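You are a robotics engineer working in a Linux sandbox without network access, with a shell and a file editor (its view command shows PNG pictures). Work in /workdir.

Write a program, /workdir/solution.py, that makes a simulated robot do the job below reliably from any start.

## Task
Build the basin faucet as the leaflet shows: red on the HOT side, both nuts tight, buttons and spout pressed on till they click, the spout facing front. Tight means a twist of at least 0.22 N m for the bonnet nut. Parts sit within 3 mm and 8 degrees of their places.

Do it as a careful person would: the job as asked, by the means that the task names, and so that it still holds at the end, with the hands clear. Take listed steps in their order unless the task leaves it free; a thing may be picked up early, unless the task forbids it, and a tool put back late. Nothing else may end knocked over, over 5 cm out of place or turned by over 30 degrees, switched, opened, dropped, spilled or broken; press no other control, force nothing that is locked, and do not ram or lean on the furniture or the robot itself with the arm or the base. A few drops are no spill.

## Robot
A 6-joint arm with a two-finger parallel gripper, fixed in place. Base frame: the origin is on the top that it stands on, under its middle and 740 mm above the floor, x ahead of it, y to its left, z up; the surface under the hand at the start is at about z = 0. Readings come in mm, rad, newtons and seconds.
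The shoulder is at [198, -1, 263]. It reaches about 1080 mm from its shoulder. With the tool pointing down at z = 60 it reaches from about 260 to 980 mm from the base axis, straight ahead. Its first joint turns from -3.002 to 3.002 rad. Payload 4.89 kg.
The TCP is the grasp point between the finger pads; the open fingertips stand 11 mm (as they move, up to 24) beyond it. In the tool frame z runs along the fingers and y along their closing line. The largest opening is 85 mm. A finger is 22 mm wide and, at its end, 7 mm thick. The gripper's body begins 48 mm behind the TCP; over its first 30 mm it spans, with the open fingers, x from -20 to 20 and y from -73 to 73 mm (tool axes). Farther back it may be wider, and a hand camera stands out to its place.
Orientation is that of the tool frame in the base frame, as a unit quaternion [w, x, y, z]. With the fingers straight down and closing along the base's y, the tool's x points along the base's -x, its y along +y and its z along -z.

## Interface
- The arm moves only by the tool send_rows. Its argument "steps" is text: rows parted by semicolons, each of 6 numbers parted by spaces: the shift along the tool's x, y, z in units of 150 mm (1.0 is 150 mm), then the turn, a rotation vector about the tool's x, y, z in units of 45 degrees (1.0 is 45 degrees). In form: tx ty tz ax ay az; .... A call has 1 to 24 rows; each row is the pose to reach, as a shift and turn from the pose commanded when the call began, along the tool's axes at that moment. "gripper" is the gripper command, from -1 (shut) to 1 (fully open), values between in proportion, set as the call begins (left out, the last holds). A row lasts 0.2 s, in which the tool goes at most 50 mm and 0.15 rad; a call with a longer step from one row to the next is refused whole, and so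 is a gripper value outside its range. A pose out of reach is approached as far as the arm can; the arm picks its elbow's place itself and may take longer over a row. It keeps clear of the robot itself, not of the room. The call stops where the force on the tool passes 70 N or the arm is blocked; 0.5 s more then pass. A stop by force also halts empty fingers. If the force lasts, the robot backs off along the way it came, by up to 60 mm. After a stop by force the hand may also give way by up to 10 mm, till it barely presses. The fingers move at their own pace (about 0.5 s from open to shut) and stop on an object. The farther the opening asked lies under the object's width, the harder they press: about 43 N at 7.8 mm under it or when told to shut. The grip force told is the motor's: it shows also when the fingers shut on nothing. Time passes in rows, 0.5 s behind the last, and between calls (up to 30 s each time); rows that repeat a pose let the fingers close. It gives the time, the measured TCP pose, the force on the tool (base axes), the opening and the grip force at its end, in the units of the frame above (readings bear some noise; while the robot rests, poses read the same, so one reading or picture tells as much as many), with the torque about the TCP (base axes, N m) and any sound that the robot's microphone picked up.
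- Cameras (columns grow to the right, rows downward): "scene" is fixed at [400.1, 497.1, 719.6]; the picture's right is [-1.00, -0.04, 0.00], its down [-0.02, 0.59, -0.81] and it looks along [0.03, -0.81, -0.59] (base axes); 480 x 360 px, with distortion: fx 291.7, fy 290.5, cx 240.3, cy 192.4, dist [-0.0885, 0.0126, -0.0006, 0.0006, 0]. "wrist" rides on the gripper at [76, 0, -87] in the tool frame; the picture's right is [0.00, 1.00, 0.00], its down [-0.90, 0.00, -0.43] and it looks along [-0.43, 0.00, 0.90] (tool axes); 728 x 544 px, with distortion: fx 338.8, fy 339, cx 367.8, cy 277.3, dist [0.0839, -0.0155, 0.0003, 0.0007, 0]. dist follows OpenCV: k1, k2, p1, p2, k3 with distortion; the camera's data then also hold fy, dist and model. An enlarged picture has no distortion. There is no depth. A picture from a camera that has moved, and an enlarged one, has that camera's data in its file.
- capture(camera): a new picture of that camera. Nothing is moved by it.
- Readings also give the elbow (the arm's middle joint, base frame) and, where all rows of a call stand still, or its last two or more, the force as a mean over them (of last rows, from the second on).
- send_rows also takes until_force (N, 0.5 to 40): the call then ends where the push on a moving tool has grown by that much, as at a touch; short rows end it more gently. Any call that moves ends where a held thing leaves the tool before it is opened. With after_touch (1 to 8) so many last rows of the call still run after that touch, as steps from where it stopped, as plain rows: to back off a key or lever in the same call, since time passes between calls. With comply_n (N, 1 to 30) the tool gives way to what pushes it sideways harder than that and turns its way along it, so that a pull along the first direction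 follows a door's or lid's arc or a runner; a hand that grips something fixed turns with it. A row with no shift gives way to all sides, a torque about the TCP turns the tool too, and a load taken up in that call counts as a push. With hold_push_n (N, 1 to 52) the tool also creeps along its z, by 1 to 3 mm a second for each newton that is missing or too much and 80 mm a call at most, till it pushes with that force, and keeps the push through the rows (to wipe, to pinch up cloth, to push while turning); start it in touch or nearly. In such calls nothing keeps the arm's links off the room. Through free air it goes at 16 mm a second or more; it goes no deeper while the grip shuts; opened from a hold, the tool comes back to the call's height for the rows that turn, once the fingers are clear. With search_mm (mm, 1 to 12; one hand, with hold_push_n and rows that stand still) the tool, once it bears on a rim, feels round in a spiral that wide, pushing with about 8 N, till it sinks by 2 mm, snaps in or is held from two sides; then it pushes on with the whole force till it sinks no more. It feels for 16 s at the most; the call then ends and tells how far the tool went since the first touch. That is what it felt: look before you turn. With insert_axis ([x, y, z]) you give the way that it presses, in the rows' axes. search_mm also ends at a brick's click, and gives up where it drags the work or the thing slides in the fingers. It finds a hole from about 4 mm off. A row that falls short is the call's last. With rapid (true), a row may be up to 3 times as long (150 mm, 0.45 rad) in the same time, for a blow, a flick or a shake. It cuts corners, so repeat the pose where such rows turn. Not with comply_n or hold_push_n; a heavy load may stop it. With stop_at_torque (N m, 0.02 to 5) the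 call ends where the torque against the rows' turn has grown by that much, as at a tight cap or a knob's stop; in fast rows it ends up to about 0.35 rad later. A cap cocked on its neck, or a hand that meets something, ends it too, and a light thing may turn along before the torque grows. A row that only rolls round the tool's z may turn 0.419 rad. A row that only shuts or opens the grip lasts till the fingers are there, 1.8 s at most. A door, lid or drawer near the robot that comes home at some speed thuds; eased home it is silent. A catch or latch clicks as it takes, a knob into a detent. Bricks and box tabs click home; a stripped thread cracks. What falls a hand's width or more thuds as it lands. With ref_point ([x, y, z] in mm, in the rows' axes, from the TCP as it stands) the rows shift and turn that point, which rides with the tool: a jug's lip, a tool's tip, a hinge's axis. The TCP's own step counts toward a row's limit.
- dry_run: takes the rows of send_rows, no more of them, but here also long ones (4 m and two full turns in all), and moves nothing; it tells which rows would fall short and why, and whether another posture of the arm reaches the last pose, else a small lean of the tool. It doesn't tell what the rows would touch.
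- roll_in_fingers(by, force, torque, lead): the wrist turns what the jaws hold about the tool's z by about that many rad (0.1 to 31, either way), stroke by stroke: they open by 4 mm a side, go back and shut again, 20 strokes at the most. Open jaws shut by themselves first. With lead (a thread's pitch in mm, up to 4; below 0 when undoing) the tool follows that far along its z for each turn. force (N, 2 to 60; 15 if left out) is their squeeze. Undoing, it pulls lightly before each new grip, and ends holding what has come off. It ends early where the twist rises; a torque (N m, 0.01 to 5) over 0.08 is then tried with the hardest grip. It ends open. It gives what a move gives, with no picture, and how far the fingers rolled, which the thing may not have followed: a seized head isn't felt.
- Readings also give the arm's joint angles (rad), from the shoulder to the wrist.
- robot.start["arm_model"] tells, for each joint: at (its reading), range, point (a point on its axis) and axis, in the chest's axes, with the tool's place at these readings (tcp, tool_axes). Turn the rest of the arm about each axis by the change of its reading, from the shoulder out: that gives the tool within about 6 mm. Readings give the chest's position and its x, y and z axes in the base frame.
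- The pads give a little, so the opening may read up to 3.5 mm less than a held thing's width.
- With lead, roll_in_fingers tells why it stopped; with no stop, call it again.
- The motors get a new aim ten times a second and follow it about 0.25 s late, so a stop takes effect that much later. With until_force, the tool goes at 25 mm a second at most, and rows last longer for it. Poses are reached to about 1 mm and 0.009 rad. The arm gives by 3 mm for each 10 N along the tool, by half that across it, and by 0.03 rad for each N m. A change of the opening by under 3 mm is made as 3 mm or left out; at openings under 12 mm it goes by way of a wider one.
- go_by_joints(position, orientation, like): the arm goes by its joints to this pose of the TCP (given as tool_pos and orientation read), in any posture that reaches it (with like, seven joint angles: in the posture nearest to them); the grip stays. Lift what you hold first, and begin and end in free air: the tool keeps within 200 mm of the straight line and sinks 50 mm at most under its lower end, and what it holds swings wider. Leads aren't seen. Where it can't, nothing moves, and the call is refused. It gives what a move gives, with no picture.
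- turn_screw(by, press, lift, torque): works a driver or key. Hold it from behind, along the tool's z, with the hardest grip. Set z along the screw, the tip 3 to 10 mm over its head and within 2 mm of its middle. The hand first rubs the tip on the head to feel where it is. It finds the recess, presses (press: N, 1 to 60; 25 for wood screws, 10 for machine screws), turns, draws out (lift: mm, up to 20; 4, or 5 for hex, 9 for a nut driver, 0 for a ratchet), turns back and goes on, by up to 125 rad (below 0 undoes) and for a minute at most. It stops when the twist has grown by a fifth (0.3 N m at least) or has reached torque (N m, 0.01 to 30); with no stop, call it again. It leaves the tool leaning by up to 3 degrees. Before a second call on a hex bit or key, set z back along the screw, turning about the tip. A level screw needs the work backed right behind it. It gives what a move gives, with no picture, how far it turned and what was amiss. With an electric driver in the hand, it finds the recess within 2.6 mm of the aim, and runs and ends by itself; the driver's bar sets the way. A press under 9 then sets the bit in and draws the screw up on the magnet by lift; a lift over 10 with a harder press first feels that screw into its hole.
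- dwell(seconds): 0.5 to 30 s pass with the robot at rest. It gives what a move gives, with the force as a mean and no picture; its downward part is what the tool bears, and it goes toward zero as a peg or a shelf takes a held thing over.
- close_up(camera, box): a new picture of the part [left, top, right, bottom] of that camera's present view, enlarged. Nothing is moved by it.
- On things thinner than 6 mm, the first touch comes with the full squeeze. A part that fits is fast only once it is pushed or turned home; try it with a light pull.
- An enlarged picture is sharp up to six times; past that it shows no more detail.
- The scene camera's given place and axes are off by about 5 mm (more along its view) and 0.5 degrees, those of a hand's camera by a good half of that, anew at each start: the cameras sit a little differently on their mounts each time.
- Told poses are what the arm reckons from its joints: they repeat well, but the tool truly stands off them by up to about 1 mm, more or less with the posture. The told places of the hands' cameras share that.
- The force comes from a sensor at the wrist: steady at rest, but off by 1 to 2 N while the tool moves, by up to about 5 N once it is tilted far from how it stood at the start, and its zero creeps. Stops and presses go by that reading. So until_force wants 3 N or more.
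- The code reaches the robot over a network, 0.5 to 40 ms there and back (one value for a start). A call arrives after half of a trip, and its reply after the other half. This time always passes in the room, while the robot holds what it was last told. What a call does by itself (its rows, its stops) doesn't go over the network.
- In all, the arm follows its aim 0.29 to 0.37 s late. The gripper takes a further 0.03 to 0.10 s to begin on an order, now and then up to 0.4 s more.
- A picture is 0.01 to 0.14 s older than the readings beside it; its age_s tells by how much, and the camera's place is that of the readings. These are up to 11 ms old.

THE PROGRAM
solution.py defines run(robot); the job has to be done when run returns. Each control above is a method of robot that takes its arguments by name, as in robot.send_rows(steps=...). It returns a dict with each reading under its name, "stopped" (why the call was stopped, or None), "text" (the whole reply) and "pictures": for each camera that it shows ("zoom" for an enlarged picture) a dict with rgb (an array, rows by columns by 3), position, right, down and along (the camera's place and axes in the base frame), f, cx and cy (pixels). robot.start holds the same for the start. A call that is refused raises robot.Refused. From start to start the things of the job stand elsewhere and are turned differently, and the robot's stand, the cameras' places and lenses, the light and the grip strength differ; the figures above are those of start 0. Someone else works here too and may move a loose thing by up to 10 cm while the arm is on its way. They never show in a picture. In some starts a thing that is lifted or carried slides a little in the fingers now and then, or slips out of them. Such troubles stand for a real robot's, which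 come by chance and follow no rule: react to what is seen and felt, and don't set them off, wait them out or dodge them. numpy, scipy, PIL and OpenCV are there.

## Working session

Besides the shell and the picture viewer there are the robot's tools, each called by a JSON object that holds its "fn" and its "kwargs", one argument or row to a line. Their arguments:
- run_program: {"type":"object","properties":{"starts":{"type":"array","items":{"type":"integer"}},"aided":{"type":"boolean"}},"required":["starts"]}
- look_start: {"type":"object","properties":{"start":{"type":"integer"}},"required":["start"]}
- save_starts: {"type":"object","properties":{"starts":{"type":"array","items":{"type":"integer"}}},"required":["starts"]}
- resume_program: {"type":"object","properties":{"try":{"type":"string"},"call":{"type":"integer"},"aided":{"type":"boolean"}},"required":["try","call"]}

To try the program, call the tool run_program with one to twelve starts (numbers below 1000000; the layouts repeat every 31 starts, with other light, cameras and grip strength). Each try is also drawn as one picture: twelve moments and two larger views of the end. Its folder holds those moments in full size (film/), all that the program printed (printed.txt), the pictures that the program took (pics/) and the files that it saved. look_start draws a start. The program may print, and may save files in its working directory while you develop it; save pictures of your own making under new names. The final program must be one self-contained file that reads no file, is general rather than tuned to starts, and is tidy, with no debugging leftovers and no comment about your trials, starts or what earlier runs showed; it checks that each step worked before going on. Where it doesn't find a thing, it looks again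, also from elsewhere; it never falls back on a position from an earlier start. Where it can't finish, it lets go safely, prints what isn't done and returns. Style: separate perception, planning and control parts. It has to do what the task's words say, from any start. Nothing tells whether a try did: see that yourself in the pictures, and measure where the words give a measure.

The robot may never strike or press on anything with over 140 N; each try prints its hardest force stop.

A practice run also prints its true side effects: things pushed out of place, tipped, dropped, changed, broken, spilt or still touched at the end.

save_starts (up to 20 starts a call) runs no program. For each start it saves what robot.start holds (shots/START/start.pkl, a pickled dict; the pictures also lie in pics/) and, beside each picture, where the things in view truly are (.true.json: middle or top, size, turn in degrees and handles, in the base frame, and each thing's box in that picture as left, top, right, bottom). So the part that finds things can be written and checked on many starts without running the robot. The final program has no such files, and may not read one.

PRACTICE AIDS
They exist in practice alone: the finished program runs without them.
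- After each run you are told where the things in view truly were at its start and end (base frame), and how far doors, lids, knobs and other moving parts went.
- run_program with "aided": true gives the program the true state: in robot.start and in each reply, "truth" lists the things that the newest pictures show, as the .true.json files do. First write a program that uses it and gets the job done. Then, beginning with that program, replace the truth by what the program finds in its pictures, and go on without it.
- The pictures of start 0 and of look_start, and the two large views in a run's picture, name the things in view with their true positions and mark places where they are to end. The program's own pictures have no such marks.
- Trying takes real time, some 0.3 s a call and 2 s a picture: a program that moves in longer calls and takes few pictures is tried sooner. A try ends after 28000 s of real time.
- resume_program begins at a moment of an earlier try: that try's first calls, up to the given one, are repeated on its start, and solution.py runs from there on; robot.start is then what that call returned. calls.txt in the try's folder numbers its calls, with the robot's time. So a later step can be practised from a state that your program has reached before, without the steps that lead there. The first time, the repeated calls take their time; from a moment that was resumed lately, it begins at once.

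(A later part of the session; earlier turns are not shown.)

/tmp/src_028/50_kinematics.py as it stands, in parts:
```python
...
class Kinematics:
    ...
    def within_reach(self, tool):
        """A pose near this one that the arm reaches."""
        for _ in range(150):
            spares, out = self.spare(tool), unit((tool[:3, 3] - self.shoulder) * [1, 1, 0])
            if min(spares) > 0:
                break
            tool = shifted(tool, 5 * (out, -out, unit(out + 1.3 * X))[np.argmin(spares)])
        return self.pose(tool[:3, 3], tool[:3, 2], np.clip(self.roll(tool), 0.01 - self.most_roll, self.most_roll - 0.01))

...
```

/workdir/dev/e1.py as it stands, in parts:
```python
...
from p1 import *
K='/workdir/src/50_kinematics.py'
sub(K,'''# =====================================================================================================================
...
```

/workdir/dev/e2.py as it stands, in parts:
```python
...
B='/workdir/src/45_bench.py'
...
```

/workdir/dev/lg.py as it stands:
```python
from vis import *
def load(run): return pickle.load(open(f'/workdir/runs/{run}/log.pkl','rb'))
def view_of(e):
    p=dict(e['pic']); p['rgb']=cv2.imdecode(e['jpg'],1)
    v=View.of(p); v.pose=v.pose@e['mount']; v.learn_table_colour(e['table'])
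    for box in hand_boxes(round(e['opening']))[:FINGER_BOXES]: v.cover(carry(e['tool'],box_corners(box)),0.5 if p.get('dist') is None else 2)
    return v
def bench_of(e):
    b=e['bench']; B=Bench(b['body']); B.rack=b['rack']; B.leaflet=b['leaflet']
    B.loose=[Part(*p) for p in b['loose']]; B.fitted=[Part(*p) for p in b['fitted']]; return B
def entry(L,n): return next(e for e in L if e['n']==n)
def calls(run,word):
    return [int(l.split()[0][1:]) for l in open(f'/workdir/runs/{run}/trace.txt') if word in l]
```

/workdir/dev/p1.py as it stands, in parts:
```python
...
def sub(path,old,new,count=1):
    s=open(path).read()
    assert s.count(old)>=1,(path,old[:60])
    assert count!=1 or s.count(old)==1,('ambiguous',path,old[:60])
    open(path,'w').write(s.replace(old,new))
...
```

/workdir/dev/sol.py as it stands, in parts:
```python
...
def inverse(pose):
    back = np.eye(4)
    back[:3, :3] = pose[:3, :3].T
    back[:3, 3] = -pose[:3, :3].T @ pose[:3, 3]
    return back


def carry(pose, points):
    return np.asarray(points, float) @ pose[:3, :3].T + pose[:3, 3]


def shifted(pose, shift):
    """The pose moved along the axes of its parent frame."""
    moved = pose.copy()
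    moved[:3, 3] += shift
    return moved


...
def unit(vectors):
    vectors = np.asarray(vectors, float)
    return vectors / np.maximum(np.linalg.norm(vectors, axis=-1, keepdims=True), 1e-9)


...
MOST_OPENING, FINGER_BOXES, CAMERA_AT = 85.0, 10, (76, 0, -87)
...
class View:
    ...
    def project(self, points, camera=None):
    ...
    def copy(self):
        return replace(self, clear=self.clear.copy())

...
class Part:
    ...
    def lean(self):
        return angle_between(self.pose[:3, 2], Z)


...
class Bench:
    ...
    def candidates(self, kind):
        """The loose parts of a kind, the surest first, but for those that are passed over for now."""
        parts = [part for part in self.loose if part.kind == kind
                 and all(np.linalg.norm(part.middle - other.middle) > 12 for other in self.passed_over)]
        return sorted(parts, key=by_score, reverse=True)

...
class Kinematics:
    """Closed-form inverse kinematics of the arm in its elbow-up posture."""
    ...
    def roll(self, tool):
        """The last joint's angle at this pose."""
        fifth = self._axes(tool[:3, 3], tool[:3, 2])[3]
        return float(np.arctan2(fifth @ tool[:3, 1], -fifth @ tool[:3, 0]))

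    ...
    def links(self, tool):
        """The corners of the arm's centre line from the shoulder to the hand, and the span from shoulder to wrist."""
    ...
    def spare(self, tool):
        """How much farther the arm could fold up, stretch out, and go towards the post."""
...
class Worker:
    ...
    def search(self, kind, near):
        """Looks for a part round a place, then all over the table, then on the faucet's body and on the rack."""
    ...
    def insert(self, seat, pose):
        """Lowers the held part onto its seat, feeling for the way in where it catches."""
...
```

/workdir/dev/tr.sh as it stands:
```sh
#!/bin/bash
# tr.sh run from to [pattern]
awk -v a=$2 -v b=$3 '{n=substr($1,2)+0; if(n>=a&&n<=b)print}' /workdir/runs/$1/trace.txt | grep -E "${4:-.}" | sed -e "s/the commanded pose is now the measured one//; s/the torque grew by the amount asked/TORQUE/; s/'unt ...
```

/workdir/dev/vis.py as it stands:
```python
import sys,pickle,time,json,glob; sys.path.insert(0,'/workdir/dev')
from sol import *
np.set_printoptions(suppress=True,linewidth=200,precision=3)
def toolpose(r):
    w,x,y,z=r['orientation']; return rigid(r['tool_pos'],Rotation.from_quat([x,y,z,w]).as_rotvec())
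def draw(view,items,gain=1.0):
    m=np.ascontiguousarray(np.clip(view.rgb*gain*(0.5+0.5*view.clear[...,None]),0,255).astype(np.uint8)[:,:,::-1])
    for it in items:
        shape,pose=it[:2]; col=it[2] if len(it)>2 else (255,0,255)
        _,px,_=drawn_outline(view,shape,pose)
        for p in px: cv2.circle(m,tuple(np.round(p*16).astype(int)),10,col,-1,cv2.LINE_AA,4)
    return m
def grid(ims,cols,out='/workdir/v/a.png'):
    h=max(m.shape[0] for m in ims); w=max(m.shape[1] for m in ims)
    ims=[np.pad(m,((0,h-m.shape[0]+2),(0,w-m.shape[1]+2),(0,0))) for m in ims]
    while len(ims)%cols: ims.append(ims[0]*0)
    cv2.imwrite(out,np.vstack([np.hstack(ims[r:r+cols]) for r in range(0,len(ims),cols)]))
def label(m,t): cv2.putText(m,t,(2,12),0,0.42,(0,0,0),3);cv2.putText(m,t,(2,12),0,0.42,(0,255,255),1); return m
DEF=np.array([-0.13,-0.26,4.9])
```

```bash
cd /workdir; for r in 98 101; do echo == $r; W=190 dev/tr.sh 035_start$r 0 3000 'SETBACK|INJECT|build_in|grasps|bring|search|set_down|odd' | awk '!s[substr($0,index($0,"]"),60)]++' | head -16; done
```

```text
== 98
[26 59s] grasps red cartridge@[73.2 93.4 -0.2] lean0.0 q0.59 red cartridge on the HOT side -> [Grasp(c0.3 o35 w17 fit1 tilt0 [ 0. -0. 55.54]), Grasp(c0.3 o35 w17 fit1 tilt0 [ 0. 0. 55.54]), 
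[36 74s] INJECT drop [-51.8 0.3 97.4]
[38 76s] SETBACK the arm stopped on its way (injected)
[50 101s] odd [('tridge', (-71.1, 63.7), [-6.0, 34.0], 82, 128.0)]
[50 101s] search red cartridge [ 501.04 -260.29 186.6 ] -> None (1.5s)
[57 115s] grasps red cartridge@[-33.6 64.9 8.7] lean81.8 q0.53 red cartridge on the HOT side -> [] 
[57 115s] SETBACK there is no room to take the red cartridge
[76 157s] grasps red cartridge@[-33.5 64.6 8.8] lean81.7 q0.52 red cartridge on the HOT side -> [] 
[140 259s] search red cartridge [ 501.34 -260.49 186.8 ] -> None (32.8s)
[147 263s] grasps red cartridge@[-32.7 65.4 12.4] lean83.3 q0.17 red cartridge on the HOT side -> [] 
[210 319s] search red cartridge [ 41.04 -266.39 370.3 ] -> None (24.1s)
[217 324s] grasps red cartridge@[-32.2 65.1 12.9] lean83.3 q0.01 red cartridge on the HOT side -> [] 
[217 324s] SETBACK the red cartridge on the HOT side failed 5 times
[280 386s] SETBACK no blue cartridge was found
[500 618s] SETBACK the blue cartridge on the COLD side failed 5 times
[570 689s] SETBACK no nut was found
== 101
[26 60s] grasps red cartridge@[-316.1 12.2 -0. ] lean0.0 q0.67 red cartridge on the HOT side -> [Grasp(c0.3 o35 w17 fit1 tilt0 [ 0. 0. 55.54]), Grasp(c0.4 o35 w17 fit1 tilt0 [ 0. 0. 55.54]),
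[36 75s] INJECT drop [-117.5 11.2 60.5]
[38 78s] SETBACK the arm stopped on its way (injected)
[51 104s] odd [('tridge', (-249.1, 37.9), [-7.0, 35.0], 82, -82.0)]
[53 109s] search red cartridge [ 502.14 -259.53 187.2 ] -> None (3.4s)
[60 124s] grasps red cartridge@[-213.4 44.3 9.1] lean82.1 q0.56 red cartridge on the HOT side -> [Grasp(c75.5 o13 w8 fit0 tilt45 [-49.84 -0. 62.08]), Grasp(c75.8 o13 w8 fit0 tilt45 [49.84 -0
[70 142s] bring red cartridge on the HOT side -> Placing(c10.0 o26 seat0 [-280. -240. 0.]) 
[73 147s] set_down Placing(c10.0 o26 seat0 [-280. -240. 0.]) -> None 
[76 150s] grasps red cartridge@[-280. -240.9 0.3] lean0.0 q0.68 red cartridge on the HOT side -> [Grasp(c0.3 o35 w17 fit1 tilt0 [ 0. 0. 55.54]), Grasp(c0.3 o35 w17 fit1 tilt0 [ 0. 0. 55.54])
[87 167s] bring red cartridge on the HOT side -> Placing(c0.2 o35 seat1 [-52. 0. 38.]) 
[92 175s] build_in red cartridge on the HOT side -> None (17.0s)
[95 177s] grasps blue cartridge@[-237.5 -19.1 0. ] lean0.0 q0.69 blue cartridge on the COLD side -> [Grasp(c0.3 o35 w17 fit1 tilt0 [ 0. 0. 55.54]), Grasp(c0.3 o35 w17 fit1 tilt0 [ 0. 0. 55.5
[105 194s] INJECT drop [ 36. 3.2 123.3]
[169 292s] SETBACK no blue cartridge was found
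[358 493s] SETBACK the blue cartridge on the COLD side failed 5 times
[428 565s] SETBACK no nut was found
```

```bash
cd /workdir; W=230 dev/tr.sh 035_start98 76 100 'send|dry' | head -12; echo; W=230 dev/tr.sh 035_start101 105 135 'send|dry' | head -12
```

```text
[105 194s] send 3 {g: -0.28} [ 36. 2.6 179.2] j6 2.676 F [0.2, -0.1, 0.6] Mz -0.01 w 30.4 g 0.1 heard: thud
[107 196s] send 1 {g: -1.0} [ 36.1 2.6 179. ] j6 2.676 F [0.1, -0.1, 0.6] Mz -0.01 w 0.0 g 28.8 
```

View /workdir/runs/035_start98/film/05_868s.png

```text
The path /workdir/runs/035_start98/film/05_868s.png does not exist. Please provide a valid path.
```

```bash
cd /workdir; ls runs/035_start98/film runs/035_start101/film | tr '\n' ' '; W=200 dev/tr.sh 035_start98 57 150 | grep -v -E "truth|bench|odd" | head -30; sed -n 120,135p runs/035_start98/calls.txt | tr '\n' ';'; cd dev; cat > /tmp/a.py <<'E'
import sys; sys.path.insert(0,'/workdir/dev')
from lg import *
for run,a,b in (('035_start98',70,215),('035_start101',105,240)):
    L=load(run); K=Kinematics(pickle.load(open('/workdir/shots/5/start.pkl','rb')))
    print(run,[(e['n'],*e['tool'][:3,3].round().astype(int).tolist(),round(K.roll(e['tool']),2)) for e in L if a<e['n']<b][::2])
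E
python /tmp/a.py
```

```text
runs/035_start101/film: 00_0s.png 01_65s.png 02_124s.png 03_201s.png 04_322s.png 05_498s.png 06_806s.png 07_997s.png 08_1230s.png 09_1512s.png 10_1860s.png 11_2229s.png  runs/035_start98/film: 00_0s.png 01_67s.png 02_142s.png 03_231s.png 04_358s.png 05_549s.png 06_840s.png 07_1039s.png 08_1283s.png 09_1581s.png 10_2055s.png 11_2413s.png [57 115s] fit_freely -> red cartridge@[-33.6 64.9 8.7] lean81.8 q0.64 
[57 115s] grasps red cartridge@[-33.6 64.9 8.7] lean81.8 q0.53 red cartridge on the HOT side -> [] 
[57 115s] SETBACK there is no room to take the red cartridge
[60 121s] part_on_axis -> red cartridge@[-51.6 -0.2 37.3] lean0.1 q0.02 
[62 124s] part_on_axis -> red cartridge@[-52.1 -0.2 36.2] lean0.1 q0.02 
[65 132s] part_on_axis -> red cartridge@[-52.1 0.1 66.4] lean0.1 q0.02 
[68 142s] part_on_axis -> red cartridge@[-52.1 0.1 66.4] lean0.1 q0.02 
[68 142s] inspect red cartridge on the HOT side 30 -> None (1.9s)
[71 145s] pinpoint -> red cartridge@[-33.4 64.7 8.5] lean82.0 q0.81 
[76 157s] fit_freely -> red cartridge@[-33.5 64.6 8.8] lean81.7 q0.81 
[76 157s] grasps red cartridge@[-33.5 64.6 8.8] lean81.7 q0.52 red cartridge on the HOT side -> [] 
[76 157s] SETBACK there is no room to take the red cartridge
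[79 164s] part_on_axis -> red cartridge@[-51.6 -0.2 37.5] lean0.2 q0.02 
[81 169s] part_on_axis -> red cartridge@[-51.6 0. 63.1] lean0.1 q0.02 
[84 176s] part_on_axis -> red cartridge@[-52. 0.2 65.6] lean0.0 q0.02 
[86 181s] part_on_axis -> red cartridge@[-52. 0.2 65.6] lean0.0 q0.02 
[86 181s] inspect red cartridge on the HOT side 30 -> None (1.9s)
[107 231s] send 14 {g: 1.0} [408. 7.8 370. ] j6 -0.595 F [-0.7, 0.1, -0.4] Mz -0.02 w 85.3 g 0.0 out of reach, approached as far as the arm can: row 3 (row 3: the arm would meet the robot's body; shor
[109 233s] send 24 {g: 1.0} [408.2 7.7 370. ] j6 -0.597 F [-0.8, 0.2, -0.1] Mz -0.02 w 85.3 g 0.0 out of reach, approached as far as the arm can: row 1 (row 1: the arm would meet the robot's body; sho
[111 236s] send 24 {g: 1.0} [408.2 7.7 370. ] j6 -0.597 F [-0.8, 0.1, -0.1] Mz -0.02 w 85.3 g 0.1 out of reach, approached as far as the arm can: row 1 (row 1: the arm would meet the robot's body; sho
[113 238s] send 24 {g: 1.0} [408.2 7.7 370. ] j6 -0.597 F [-0.8, 0.1, -0.2] Mz -0.02 w 85.3 g 0.1 out of reach, approached as far as the arm can: row 1 (row 1: the arm would meet the robot's body; sho
[115 240s] send 24 {g: 1.0} [408.2 7.7 370. ] j6 -0.597 F [-0.5, 0.2, -0.2] Mz -0.02 w 85.3 g 0.1 out of reach, approached as far as the arm can: row 1 (row 1: the arm would meet the robot's body; sho
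[117 242s] send 24 {g: 1.0} [408.2 7.7 370. ] j6 -0.597 F [-0.7, 0.2, -0.4] Mz -0.02 w 85.3 g 0.1 out of reach, approached as far as the arm can: row 1 (row 1: the arm would meet the robot's body; sho
[119 245s] send 24 {g: 1.0} [408.2 7.7 370. ] j6 -0.597 F [-0.6, 0.0, -0.3] Mz -0.01 w 85.3 g 0.1 out of reach, approached as far as the arm can: row 1 (row 1: the arm would meet the robot's body; sho
[121 247s] send 24 {g: 1.0} [408.2 7.7 370. ] j6 -0.597 F [-0.8, 0.1, -0.4] Mz -0.02 w 85.3 g 0.1 out of reach, approached as far as the arm can: row 1 (row 1: the arm would meet the robot's body; sho
[123 249s] send 24 {g: 1.0} [408.2 7.7 370. ] j6 -0.597 F [-0.6, 0.1, -0.3] Mz -0.01 w 85.3 g 0.0 out of reach, approached as far as the arm can: row 1 (row 1: the arm would meet the robot's body; sho
[125 251s] send 18 {g: 1.0} [408.2 7.7 370. ] j6 -0.597 F [-0.6, 0.0, -0.3] Mz -0.02 w 85.3 g 0.1 out of reach, approached as far as the arm can: row 1 (row 1: the arm would meet the robot's body; sho
[126 251s] tops []
[127 252s] send 17 {g: 1.0} [408.2 7.7 370. ] j6 -0.597 F [-0.7, 0.2, -0.1] Mz -0.02 w 85.3 g 0.1 out of reach, approached as far as the arm can: row 1 (row 1: the arm would meet the robot's body; sho
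[128 252s] tops []
120 244.6 s capture;121 246.7 s send_rows;122 246.7 s capture;123 249.0 s send_rows;124 249.0 s capture;125 251.3 s send_rows;126 251.4 s close_up;127 252.4 s send_rows;128 252.4 s close_up;129 253.4 s send_rows;130 253.4 s close_up;131 254.4 s send_rows;132 254.5 s close_up;133 255.5 s send_rows;134 255.5 s close_up;135 256.6 s send_rows;035_start98 [(71, 519, -324, 149, 2.4), (76, 519, -324, 149, -2.4), (81, 502, -260, 187, -2.8), (86, 501, -260, 187, 2.41), (90, 501, -261, 274, 1.2), (94, 449, -339, 320, 0.59), (98, 879, -251, 320, 1.12), (102, 449, -139, 320, 0.9), (106, 19, -249, 320, -0.73), (110, 41, -266, 370, -0.6), (114, 41, -266, 370, -0.6), (118, 41, -266, 370, -0.6), (122, 41, -266, 370, -0.6), (126, 41, -266, 370, -0.6), (130, 41, -266, 370, -0.6), (134, 41, -266, 370, -0.6), (138, 41, -266, 370, -0.6), (142, 41, -266, 370, -0.6), (145, 41, -266, 370, -0.6), (150, 41, -266, 370, -0.6), (154, 41, -266, 370, -0.6), (158, 41, -266, 370, -0.6), (162, 41, -266, 370, -0.6), (166, 41, -266, 370, -0.6), (170, 41, -266, 370, -0.6), (174, 41, -266, 370, -0.6), (178, 41, -266, 370, -0.6), (182, 41, -266, 370, -0.6), (186, 41, -266, 370, -0.6), (190, 41, -266, 370, -0.6), (194, 41, -266, 370, -0.6), (198, 41, -266, 370, -0.6), (202, 41, -266, 370, -0.6), (206, 41, -266, 370, -0.6), (210, 41, -266, 370, -0.6), (213, 41, -266, 370, -0.6)]
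035_start101 [(109, 414, -262, 220, 2.68), (113, 398, -260, 187, -0.0), (117, 398, -260, 274, -1.21), (121, 398, -260, 273, -0.01), (125, 750, -499, 321, 0.79), (129, 749, -118, 320, 1.21), (133, 201, -188, 319, 0.02), (137, 35, -263, 369, -0.64), (141, 34, -263, 369, -0.64), (145, 34, -263, 369, -0.64), (149, 34, -263, 369, -0.64), (153, 34, -263, 369, -0.64), (157, 34, -263, 369, -0.64), (161, 34, -263, 369, -0.64), (165, 34, -263, 369, -0.64), (169, 34, -263, 369, -0.64), (174, 35, -263, 370, -0.64), (178, 35, -263, 370, -0.64), (182, 35, -263, 370, -0.64), (186, 35, -263, 370, -0.64), (190, 35, -263, 370, -0.64), (194, 35, -263, 370, -0.64), (198, 35, -263, 370, -0.64), (202, 35, -263, 370, -0.64), (206, 35, -263, 370, -0.64), (210, 35, -263, 370, -0.64), (214, 35, -263, 370, -0.64), (218, 35, -263, 370, -0.64), (222, 35, -263, 370, -0.64), (226, 35, -263, 370, -0.64), (230, 35, -263, 370, -0.64), (235, 35, -263, 370, -0.64), (239, 35, -263, 370, -0.64)]
```

```bash
cd /workdir; grep -h "out of reach, approached" runs/035_start98/trace.txt | head -2 | cut -c1-480; grep -c "out of reach, appr" runs/03[15]*/trace.txt | tr '\n' ' '; grep -h "out of reach, appr" runs/031*/trace.txt runs/035_start{94,104,111,115}/trace.txt | cut -c1-300 | head -8; cd dev; cat > /tmp/a.py <<'E'
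import sys; sys.path.insert(0,'/workdir/dev')
from lg import *
np.set_printoptions(suppress=True,linewidth=200)
for run,ns in (('035_start98',(106,110)),('035_start101',(133,135,137))):
    L=load(run); K=Kinematics(pickle.load(open('/workdir/shots/5/start.pkl','rb')))
    for n in ns:
        t=entry(L,n)['tool']; print(n,t[:3,3].round(),K.links(t)[0].round().tolist(),np.round(K.spare(t)),carry(t,CAMERA_AT).round())
E
python /tmp/a.py; sed -n 1,40p scan2.py
```

```text
[107 231s]    send 14 {'gripper': 1.0} [408.    7.8 370. ] j6 -0.595 F [-0.7, 0.1, -0.4] Mz -0.02 w 85.3 g 0.0 out of reach, approached as far as the arm can: row 3 (row 3: the arm would meet the robot's body; short by 7.0 mm and 0.0 rad)
[109 233s]    send 24 {'gripper': 1.0} [408.2   7.7 370. ] j6 -0.597 F [-0.8, 0.2, -0.1] Mz -0.02 w 85.3 g 0.0 out of reach, approached as far as the arm can: row 1 (row 1: the arm would meet the robot's body; short by 35.0 mm and 0.0 rad)
runs/031_start62/trace.txt:0 runs/031_start65/trace.txt:0 runs/031_start66/trace.txt:0 runs/031_start68/trace.txt:0 runs/031_start72/trace.txt:0 runs/031_start75/trace.txt:0 runs/031_start76/trace.txt:0 runs/031_start77/trace.txt:0 runs/031_start78/trace.txt:0 runs/031_start87/trace.txt:0 runs/031_start88/trace.txt:0 runs/031_start90/trace.txt:0 runs/035_start101/trace.txt:863 runs/035_start104/trace.txt:0 runs/035_start111/trace.txt:0 runs/035_start115/trace.txt:0 runs/035_start94/trace.txt:0 runs/035_start98/trace.txt:938 106 [  19. -249.  320.] [[160.0, -89.0, 263.0], [346.0, 118.0, 584.0], [246.0, 207.0, 584.0], [-15.0, -84.0, 562.0], [84.0, -174.0, 562.0], [18.0, -248.0, 562.0], [18.0, -248.0, 490.0]] [ 22. 487.   7.] [  18. -173.  406.]
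110 [  41. -266.  370.] [[171.0, -75.0, 263.0], [318.0, 141.0, 598.0], [207.0, 216.0, 598.0], [-13.0, -108.0, 612.0], [97.0, -183.0, 612.0], [41.0, -266.0, 612.0], [41.0, -266.0, 540.0]] [ 36. 434.  -8.] [  41. -190.  457.]
133 [ 201. -188.  319.] [[194.0, 4.0, 263.0], [185.0, 304.0, 564.0], [51.0, 300.0, 564.0], [63.0, -92.0, 561.0], [197.0, -88.0, 561.0], [200.0, -188.0, 561.0], [200.0, -188.0, 489.0]] [  4. 495.  65.] [ 200. -112.  406.]
135 [  19. -250.  320.] [[161.0, -89.0, 263.0], [343.0, 118.0, 586.0], [243.0, 207.0, 586.0], [-16.0, -86.0, 562.0], [84.0, -175.0, 562.0], [18.0, -250.0, 562.0], [18.0, -250.0, 490.0]] [ 24. 487.   5.] [  18. -174.  406.]
137 [  35. -263.  369.] [[168.0, -79.0, 263.0], [324.0, 134.0, 596.0], [215.0, 213.0, 596.0], [-15.0, -103.0, 611.0], [93.0, -182.0, 611.0], [34.0, -263.0, 611.0], [34.0, -263.0, 539.0]] [ 35. 436.  -7.] [  34. -187.  456.]

import pickle
def run(robot):
    arm=Arm(robot); kin=arm.kinematics; cam=np.array(robot.start['pictures']['scene']['position']); side=np.sign(cam[1])
    axis=kin.shoulder*[1,1,0]
    b0=-0.2*side
    arm.follow(paced([arm.aim,shifted(arm.aim,(330-arm.aim[2,3])*Z)],30,0.1))
    p0=kin.pose(axis+550*level(b0)+[0,0,330],-Z,0)
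    arm.follow(kin.sweep(arm.aim,p0)); print('at',arm.pose[:3,3].round(),arm.stopped)
    out=[]
    for r in (260,300,350,420,500,600,700,800):
        for z in (25,150,260,360):
            ps=[kin.pose(axis+r*level(b0+side*np.radians(a))+[0,0,z],-Z,0) for a in np.arange(0,139,6)]
            rep=robot.dry_run(steps=arm.as_text(ps)) if r<600 else robot.dry_run(steps=arm.as_text(ps[:22]))
            out.append((r,z,ps,rep.get('would fall short'),rep['text']))
    pics=[]
    for r,z in ((650,330),(480,250)):
        pos=axis+r*level(b0)+[0,0,z]
        target=np.array([30,side*300,430.]); d=unit(target-pos)
        d=unit(np.r_[d[:2],-0.25]); 
        tool=frame(-Z,d,pos)
        ok=arm.follow(paced([arm.aim,tool],30,0.1)); print(ok,arm.stopped)
        pics.append(robot.capture(camera='wrist')['pictures']['wrist'])
    pickle.dump(dict(out=out,pics=pics,start=robot.start),open('scan.pkl','wb'))
```

View /workdir/runs/035_start98/film/05_549s.png

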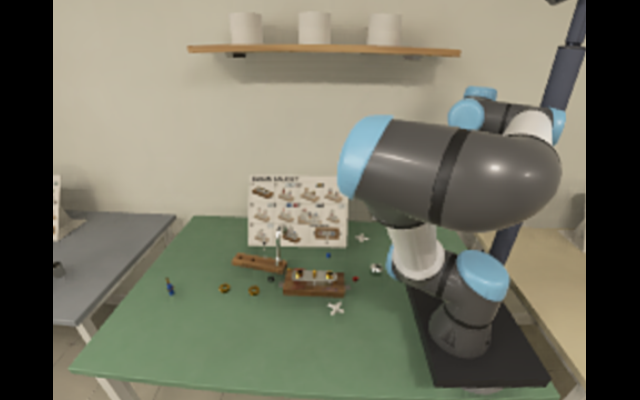

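```bash
cd /workdir; cat > dev/e14.py <<'E'
import sys; sys.path.insert(0,'dev')
from p1 import *
sub('src/50_kinematics.py','''            tool = shifted(tool, 5 * (out, -out, unit(out + 1.3 * X))[np.argmin(spares)])
''','''            forward = np.copysign(1, out[1]) * np.cross(out, Z)
            tool = shifted(tool, 5 * (out, -out, forward)[np.argmin(spares)])
''')
E
python dev/e14.py; for r in 104 115 94; do n=$(grep "SETBACK the fingers closed to 20" runs/035_start$r/trace.txt | head -1 | sed 's/^\[\([0-9]*\) .*/\1/'); echo == $r $n; W=200 dev/tr.sh 035_start$r $((n-12)) $n | grep -v -E "bench|odd" | tail -11; done; grep -n "def way_up" -A22 src/40_parts.py; sed -n 200,216p src/10_shapes.py
```

```text
== 104 604
[593 1038s] truth [('handle', (79.3, -113.6), 0.0, 180, -142.0)]
[595 1043s] truth [('handle', (79.3, -113.6), 0.0, 180, -142.0)]
[595 1043s] fit_freely -> handle@[ 79.4 -112.5 19.1] lean179.5 q0.63 
[595 1043s] grasps handle@[ 79.4 -112.5 19.1] lean179.5 q0.79 handle on the COLD side -> [Grasp(c44.5 o55 w37 fit0 tilt126 [ 1.69 -0. 13.13]), Grasp(c46.4 o75 w57 fit0 tilt126 [1.69 0. 9.87]), Grasp(c
[598 1055s] send 2 {g: 0.29} [ 73.1 -163.8 54.3] j6 -1.503 F [0.6, 0.5, 1.8] Mz -0.07 w 55.1 g 0.2 
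[599 1055s] pinpoint -> handle@[ 79.4 -113.5 19.1] lean179.5 q0.65 
[600 1056s] send 2 [ 73.2 -165.4 55.6] j6 -1.496 F [1.1, -0.2, 1.2] Mz -0.15 w 55.1 g 0.0 
[601 1059s] send 12 {uf: 6} [ 78.3 -125.2 25. ] j6 -1.658 F [1.4, 0.5, 1.7] Mz -0.18 w 55.1 g 0.1 
[602 1060s] send 1 {g: -1.0} [ 77.5 -125.4 29.2] j6 -1.653 F [1.1, 1.1, 13.5] Mz -0.16 w 20.5 g 50.0 
[603 1062s] send 1 {g: 0.29} [ 77.6 -125.4 29.1] j6 -1.653 F [0.7, -0.1, 1.3] Mz -0.13 w 55.1 g 0.1 
[604 1063s] SETBACK the fingers closed to 20 mm and missed the handle
== 115 747
[736 1420s] search handle [ 497.07 -260. 176.9 ] -> None 
[738 1424s] truth [('handle', (105.0, -96.0), 0.0, 180, -155.0)]
[739 1424s] truth [('handle', (105.0, -96.0), 0.0, 180, -155.0)]
[739 1424s] pinpoint -> handle@[105.6 -96.3 -0. ] lean0.0 q0.71 
[739 1424s] grasps handle@[105.6 -96.3 18. ] lean180.0 q0.72 handle on the COLD side -> [Grasp(c45.0 o55 w37 fit0 tilt126 [ 1.69 -0. 12.93]), Grasp(c47.1 o75 w57 fit0 tilt126 [1.69 0. 9.49]), Grasp(c6
[742 1434s] pinpoint -> handle@[105.3 -96.6 18. ] lean180.0 q0.61 
[743 1435s] send 2 [ 88. -146.1 54. ] j6 -1.222 F [1.2, 0.8, -0.5] Mz -0.11 w 55.1 g 0.0 
[744 1438s] send 12 {uf: 6} [ 101.4 -107.9 24. ] j6 -1.368 F [0.9, 1.5, -0.8] Mz -0.06 w 55.1 g 0.0 
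[745 1440s] send 1 {g: -1.0} [ 100.3 -108.1 28.9] j6 -1.37 F [0.2, 3.3, 15.2] Mz -0.13 w 20.3 g 41.1 
[746 1441s] send 1 {g: 0.29} [ 100.4 -108.2 28.8] j6 -1.37 F [1.4, 2.2, -1.2] Mz -0.1 w 55.1 g 0.0 
[747 1442s] SETBACK the fingers closed to 20 mm and missed the handle
== 94 788
[777 1511s] search handle [ 448.18 -209.48 176.9 ] -> None 
[779 1515s] truth [('handle', (33.0, 143.3), 0.0, 180, -27.0)]
[780 1515s] truth [('handle', (33.0, 143.3), 0.0, 180, -27.0)]
[780 1515s] pinpoint -> handle@[ 33.2 143.7 -0.2] lean0.0 q0.72 
[780 1515s] grasps handle@[ 33.2 143.7 17.8] lean180.0 q0.80 handle on the COLD side -> [Grasp(c45.0 o55 w37 fit0 tilt126 [ 1.69 0. 12.93]), Grasp(c65.7 o55 w37 fit0 tilt144 [-0.42 0. 10.7 ]), Grasp(c
[783 1528s] pinpoint -> handle@[ 33.7 143.1 17.8] lean180.0 q0.61 
[784 1529s] send 2 [ 83.4 159.2 53.1] j6 1.194 F [1.9, -1.6, 1.4] Mz 0.21 w 55.2 g 0.0 
[785 1532s] send 12 {uf: 6} [ 44.1 146.6 23.8] j6 1.339 F [1.7, -2.1, 1.2] Mz 0.26 w 55.2 g 0.0 
[786 1533s] send 1 {g: -1.0} [ 44.4 147.8 29. ] j6 1.332 F [2.5, -1.7, 17.9] Mz 0.2 w 20.4 g 44.1 
[787 1535s] send 1 {g: 0.29} [ 44.4 147.7 28.9] j6 1.332 F [2.2, -1.4, 1.1] Mz 0.2 w 55.2 g 0.0 
[788 1536s] SETBACK the fingers closed to 20 mm and missed the handle
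251:def way_up(view, part):
252-    """The part; a handle that lies flat is upside down if its upper face shows the countersink of its bore."""
253-    if part.kind != "handle" or 0.3 < part.lean < 2.8:
254-        return part
255-    ways = sorted((part.pose, part.pose @ rigid(HANDLE_HEIGHT * Z) @ UPSIDE_DOWN), key=lambda pose: pose[2, 3])
256-    rings = [[carry(ways[1], radius * level(angle)) for angle in np.arange(0, 6.2, 0.2)] for radius in (5.1, 7.5)]
257-    inner, outer = np.log(sample(view.smooth, view.project(rings)).sum(2) + 1)
258-    return Part(part.kind, ways[int(np.median(np.abs(inner - outer)) > 0.055)], part.score)
259-
260-
261-def part_on_axis(views, kind, poses, most_rise):
262-    """A part that stands at one of these poses or up to so far above it, as the two best of these views show it."""
263-    shape = SHAPES[kind]
264-    middle = carry(poses[0], shape.middle + most_rise / 2 * Z)
265-    windows = [view.window(middle, shape.radius + most_rise / 2 + 6, 3.0) for view in views]
266-    poses = [shifted(pose, rise * Z) for pose in poses for rise in np.arange(0, most_rise + 1, 2)]
267-    likelihoods = np.array([[slide(window, shape, pose, 1)[0] for window in windows] for pose in poses])
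268-    best = np.sort(likelihoods)[:, -2:].mean(1).argmax()
269-    chosen, pose = np.argsort(likelihoods[best])[-2:], poses[best]
270-    lean = 0.03 if kind == "spout" else 0.005
271-    spreads = (0.5, 0.5, 2, lean, lean, spin_spread(Part(kind, pose)))
272-    score, pose = refine([views[index] for index in chosen], shape, pose, spreads, 1.5, pose)
273-    return Part(kind, pose, np.sqrt(likelihoods[best, chosen].mean() * score))
HANDLE_HEIGHT = 18.0


def handle_shape():
    hub = Turned((4.3, 0, "white", CREASE), (10.5, 0), (10.5, 17), (9.5, 18), (4.3, 18, "any", CREASE))
    arms = [Turned((0, 9, "white"), (3.8, 9), (5.7, 23.5), (5.7, 26), (3.3, 28.5), (0, 28.5),
                   pose=frame(Z, level(k * np.pi / 2), 9.5 * Z)) for k in range(4)]
    return Shape(hub, *arms)


BEND = [(40 - 40 * np.cos(angle), 0, 106 + 40 * np.sin(angle)) for angle in np.linspace(0, np.pi, 9)]


def spout_shape(girth=1.0, material="chrome"):
    socket = Turned((7.8 * girth, 0, material), (12.5 * girth, 0), (12.5 * girth, 24, None, CREASE),
                    (9.5 * girth, 34, None, CREASE), (7.8 * girth, 34))
    nozzle = Turned((0, 0, material), (10 * girth, 0), (10 * girth, 12, None, CREASE), (0, 12), pose=rigid((80, 0, 86)))
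```

```bash
cd /workdir; python - <<'E'
import glob,re,collections
C=collections.Counter()
for f in sorted(glob.glob('runs/0[23]*/trace.txt')):
    L=open(f).read().split('\n'); last=None
    for i,l in enumerate(L):
        m=re.search(r'grasps (\w+ ?\w*)@.*?lean([\d.]+).*?-> \[Grasp\(c[\d.]+ o\d+ w([\d.]+) fit\d tilt(\d+)',l)
        if m: last=(m[1],round(float(m[2])/30)*30,int(m[4]),m[3])
        if last and "'gripper': -1.0" in l and 'send 1 ' in l:
            w=float(re.search(r' w ([\d.]+)',l)[1]); 
            if last[2]>12 or last[1]: C[last+(round(w),)]+=1
            last=None
for k in sorted(C): print(k,C[k],end=' ; ')
E
echo; n=$(grep "SETBACK the cover is no longer" runs/035_start115/trace.txt | head -1 | sed 's/^\[\([0-9]*\) .*/\1/'); W=200 dev/tr.sh 035_start115 $((n-12)) $n | grep -v -E "bench" | tail -11
```

```text
('blue cartridge', 90, 36, '8', 8) 2 ; ('blue cartridge', 90, 45, '17', 17) 1 ; ('blue cartridge', 90, 54, '17', 17) 1 ; ('blue cartridge', 90, 54, '18', 18) 2 ; ('blue cartridge', 90, 90, '17', 17) 1 ; ('blue cartridge', 90, 90, '18', 18) 1 ; ('blue cartridge', 90, 90, '18', 24) 1 ; ('cover', 0, 24, '45', 44) 1 ; ('cover', 0, 24, '45', 45) 1 ; ('cover', 90, 36, '45', 44) 4 ; ('cover', 90, 36, '45', 45) 1 ; ('cover', 90, 108, '45', 44) 1 ; ('cover', 180, 126, '45', 44) 4 ; ('cover', 180, 126, '45', 45) 1 ; ('handle', 0, 24, '37', 38) 4 ; ('handle', 0, 36, '57', 57) 1 ; ('handle', 150, 162, '37', 38) 1 ; ('handle', 180, 126, '37', 20) 9 ; ('handle', 180, 126, '37', 36) 1 ; ('handle', 180, 126, '37', 57) 2 ; ('handle', 180, 126, '57', 57) 1 ; ('nut', 90, 36, '36', 36) 1 ; ('nut', 180, 126, '36', 36) 1 ; ('red button', 0, 36, '18', 18) 2 ; ('red button', 90, 36, '18', 18) 1 ; ('red cartridge', 0, 36, '17', 17) 1 ; ('red cartridge', 90, 36, '8',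 8) 2 ; ('red cartridge', 90, 45, '8', 8) 2 ; ('red cartridge', 90, 72, '8', 8) 1 ; ('red cartridge', 90, 90, '17', 17) 2 ; ('rod', 90, 90, '13', 13) 1 ; ('spout', 90, 72, '16', 16) 9 ; ('spout', 90, 90, '16', 16) 4 ; 
[374 629s] search cover [ 601.67 -260.2 133.4 ] -> None (4.7s)
[376 634s] truth [(' cover', (-232.0, -60.9), -3.0, 90, 173.0)]
[376 634s] odd [(' cover', (-232.0, -60.9), [-3.0, 48.0], 90, 173.0)]
[377 634s] truth [(' cover', (-232.0, -60.9), -3.0, 90, 173.0)]
[377 634s] pinpoint -> cover@[-233.2 -77.3 22.7] lean90.0 q0.49 
[379 638s] truth [(' cover', (-232.0, -60.9), -3.0, 90, 173.0)]
[381 643s] truth [(' cover', (-232.0, -60.9), -3.0, 90, 173.0)]
[381 643s] fit_freely -> cover@[-233.1 -76.9 23.6] lean88.1 q0.40 
[381 643s] grasps cover@[-233.1 -76.9 23.6] lean88.1 q0.51 cover on the COLD side -> [Grasp(c34.2 o63 w45 fit0 tilt54 [10.52 0. 20.55]), Grasp(c34.4 o63 w45 fit0 tilt54 [ 4.52 0. 20.55]), Grasp(c35.6 
[384 652s] pinpoint -> cover@[-233.7 -82.5 23.6] lean88.1 q0.31 
[384 652s] SETBACK the cover is no longer where it was
```

```bash
cd /workdir; grep -n "^def pinpoint" -A34 src/40_parts.py; grep -n "^def " src/25_fit.py; grep -n "^def refine" -A32 src/25_fit.py; cat dev/vis.py | sed -n 4,18p
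```

```text
197:def pinpoint(view, part):
198-    """The part as a close view shows it, shifted on its level from where it is expected."""
199-    if part.is_lying_chrome:
200-        return trace_core([view], part, np.array([4, 4, 0, 0, 0, 0.04]))
201-    rough = slide(view.window(part.middle, part.shape.radius + 12, 2.5), part.shape, part.pose, 5)[1]
202-    score, pose = refine([view], part.shape, rough, (2, 2, 0.01, 1e-4, 1e-4, spin_spread(part) / 3))
203-    return Part(part.kind, pose, score)
204-
205-
206-def fit_freely(views, part):
207-    """The part as close views from several sides show it, however it leans. If it was taken to stand straight, a
208-    lean has to fit clearly better."""
209-    if part.is_lying_chrome:
210-        level_fit, free_fit = (trace_core(views, part, np.array([8, 8, 10 * free, 0.2 * free, 0.2 * free, 0.1]))
211-                               for free in (0, 1))
212-        return free_fit if free_fit.score > level_fit.score + 0.04 else level_fit
213-    fits = []
214-    for lean, reaches in product((0.08, 1e-4) if part.lean < 0.01 else (0.08,), ((2,), (5, 2), (9, 5, 2))):
215-        pose = part.pose
216-        for reach in reaches:
217-            score, pose = refine(views, part.shape, pose, (3, 3, 2, lean, lean, spin_spread(part)), reach)
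218-        fits.append((score - lean, Part(part.kind, pose, score)))
219-    return max(fits, key=lambda fit: fit[0])[1]
220-
221-
222-def fit_in_hand(view, part, tool):
223-    """A held part as a close view shows it, if it has only settled between the pads."""
224-    shape = part.look
225-    spreads = (1.5, 0.7, 0.05, 0.003, 0.02 if shape.radius > 33 else 0.004, spin_spread(part) / 10)
226-    fits = [refine([view], shape, shifted(part.pose, aside * tool[:3, 0]), spreads, 1.2, tool @ rigid(15 * Z))
227-            for aside in (0, -1.5, 1.5)]
228-    score, pose = max(fits, key=lambda fit: fit[0])
229-    return Part(part.kind, pose, np.sqrt(score * slide(view.window(part.middle, shape.radius + 10, 2.5), shape, pose, 1)[0]))
230-
231-
8:def drawn_outline(view, shape, pose):
16:def patches(image, pixels, reach):
24:def halo(window, shape, pose):
35:def likeness(window, shape, pose, reach, on_table):
56:def slide(window, shape, pose, reach, on_table=False):
81:def match_edges(view, shape, pose, reach):
103:def robust_fit(misses, weights, spreads, tolerance):
116:def refine(views, shape, pose, spreads, reach=1.5, pivot=None):
140:def adjust_camera(views, body):
164:def reading_offset(tools, views):
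116:def refine(views, shape, pose, spreads, reach=1.5, pivot=None):
117-    """Fits a pose to the edges. It may shift and turn about the pivot's axes, each by about its spread. Returns
118-    the share of the outline that was found, and the pose."""
119-    pivot = rigid(carry(pose, shape.middle)) if pivot is None else pivot
120-    spreads = np.array(spreads, float)
121-    for step in (reach, reach, reach / 2, min(reach / 3, 0.5), 0.35):
122-        matches = [match_edges(view, shape, pose, step) for view in views]
123-        weights = np.concatenate([found.weights for found in matches])
124-        if weights.sum() < 5:
125-            return 0.0, pose
126-        local = inverse(pivot) @ pose
127-
128-        def moved(change):
129-            return pivot @ rigid(change[:3], change[3:]) @ local
130-
131-        def misses(change):
132-            return np.concatenate([found.misses(moved(change)) for found in matches])
133-
134-        change = robust_fit(misses, weights, spreads, 0.4 * step)
135-        pose = moved(change)
136-    close = max(0.25, 0.7 / min(found.scale for found in matches))
137-    return float((weights * (np.abs(misses(change)) < close)).mean()), pose
138-
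139-
140-def adjust_camera(views, body):
141-    """Fits the body's pose together with a correction of the hand camera's mounting to views from several sides."""
142-    mount = np.eye(4)
143-    singles = []
144-    for view in views:
145-        middle = carry(body, BODY.middle)
146-        rough = max((slide(view.window(middle, 110, 1.3), BODY, body @ rigid(turn=angle * Z), 16)
147-                     for angle in np.radians([-4, -2, 0, 2, 4])), key=lambda found: found[0])[1]
148-        singles.append(refine([view], BODY, rough, (3, 3, 5, 0.01, 0.01, 0.03), 2.0)[1])
def toolpose(r):
    w,x,y,z=r['orientation']; return rigid(r['tool_pos'],Rotation.from_quat([x,y,z,w]).as_rotvec())
def draw(view,items,gain=1.0):
    m=np.ascontiguousarray(np.clip(view.rgb*gain*(0.5+0.5*view.clear[...,None]),0,255).astype(np.uint8)[:,:,::-1])
    for it in items:
        shape,pose=it[:2]; col=it[2] if len(it)>2 else (255,0,255)
        _,px,_=drawn_outline(view,shape,pose)
        for p in px: cv2.circle(m,tuple(np.round(p*16).astype(int)),10,col,-1,cv2.LINE_AA,4)
    return m
def grid(ims,cols,out='/workdir/v/a.png'):
    h=max(m.shape[0] for m in ims); w=max(m.shape[1] for m in ims)
    ims=[np.pad(m,((0,h-m.shape[0]+2),(0,w-m.shape[1]+2),(0,0))) for m in ims]
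    while len(ims)%cols: ims.append(ims[0]*0)
    cv2.imwrite(out,np.vstack([np.hstack(ims[r:r+cols]) for r in range(0,len(ims),cols)]))
def label(m,t): cv2.putText(m,t,(2,12),0,0.42,(0,0,0),3);cv2.putText(m,t,(2,12),0,0.42,(0,255,255),1); return m
```

```bash
cd /workdir/dev; cat > /tmp/a.py <<'E'
import sys; sys.path.insert(0,'/workdir/dev')
from lg import *
L=load('035_start115'); ims=[]
ns=calls('035_start115','SETBACK the cover is no longer')
for n in (377,381)+tuple(ns[:2]):
    e=entry(L,n); v=view_of(e); B=bench_of(e); p=[q for q in B.loose if q.kind=='cover' and q.lean>1][0]
    m=cv2.imdecode(e['jpg'],1)[:,:,::-1].copy()
    for q in v.project(p.hull): cv2.circle(m,tuple(int(x) for x in q),1,(0,255,255),-1)
    ims.append(cv2.resize(m,None,fx=.6,fy=.6))
cv2.imwrite('/workdir/v/a.png',np.vstack([np.hstack(ims[:2]),np.hstack(ims[2:])]))
E
python /tmp/a.py
```

```text
(no output)
```

View /workdir/v/a.png

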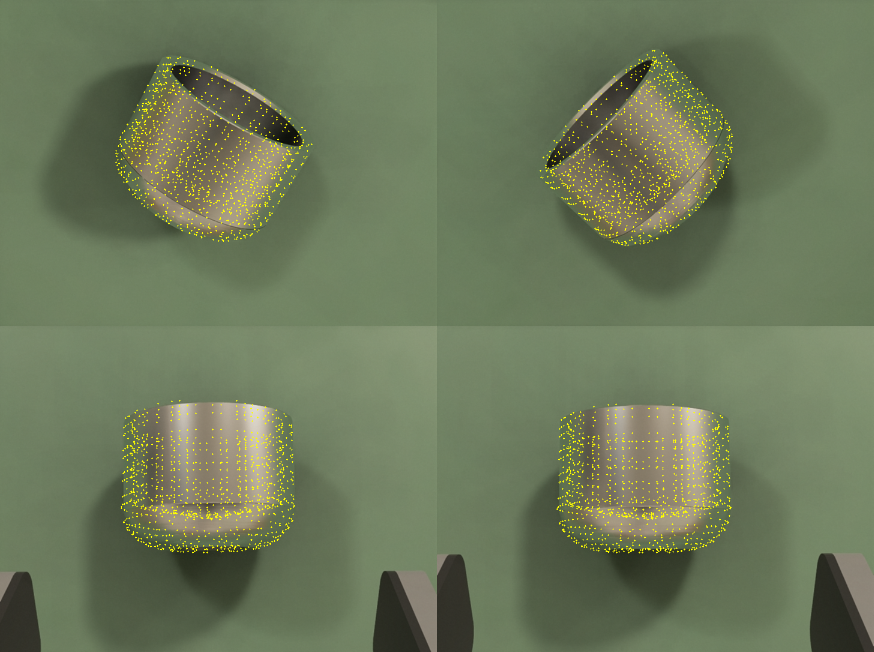

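```bash
cd /workdir/dev; cat > /tmp/a.py <<'E'
import sys; sys.path.insert(0,'/workdir/dev')
from lg import *
ims=[]
for run,word,kind in (('035_start94','no room to take the blue cart','blue cartridge'),('035_start115','no room to take the blue but','blue button'),('035_start98','no room to take the red cart','red cartridge')):
    L=load(run); n=calls(run,word)[0]
    es=[e for e in L if e['n']<=n]; w=[e for e in es if e['pic'].get('dist') is not None][-1]
    B=bench_of(es[-1]); ps=B.candidates(kind); print(run,n,[(carry(inverse(B.body),p.middle).round(),round(np.degrees(p.lean)),round(p.score,2)) for p in ps])
    for e in (w,es[-1]):
        v=view_of(e); ims.append(cv2.resize(draw(v,[(p.shape,p.pose) for p in ps[:1]]),None,fx=.62,fy=.62))
L=load('035_start101')
for n in (113,117): ims.append(cv2.resize(draw(view_of(entry(L,n)),[]),None,fx=.62,fy=.62))
grid(ims,2)
E
python /tmp/a.py; cd ..; W=200 dev/tr.sh 035_start94 0 400 'odd|fit_freely|grasps blue c' | sed -n 5,12p
```

```text
035_start94 146 [(array([-92.,  68.,  14.]), 82, 0.37)]
035_start115 886 [(array([-112.,  116.,    9.]), 90, 0.68)]
035_start98 57 [(array([-70.,  64.,  14.]), 82, 0.53)]
[72 148s] odd [('tridge', (2.7, -202.7), [-3.0, 29.0], 90, 180.0)]
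[77 158s] fit_freely -> red cartridge@[ 2.1 -239.9 13.8] lean90.2 q0.79 
[111 213s] grasps blue cartridge@[-321.7 33.1 -0.1] lean0.0 q0.64 blue cartridge on the COLD side -> [Grasp(c0.3 o35 w17 fit1 tilt0 [ 0. 0. 55.54]), Grasp(c0.3 o35 w17 fit1 tilt0 [ 0. -0. 55.54]), Gra
[135 255s] odd [('tridge', (-89.9, 83.1), [8.0, 55.0], 99, -25.0)]
[137 263s] odd [('tridge', (-89.9, 83.1), [8.0, 55.0], 99, -25.0)]
[139 266s] odd [('tridge', (-89.9, 83.1), [8.0, 55.0], 99, -25.0)]
[141 272s] odd [('tridge', (-89.9, 83.1), [8.0, 55.0], 99, -25.0)]
[146 281s] fit_freely -> blue cartridge@[-80.4 103.6 17.7] lean87.3 q0.26 
```

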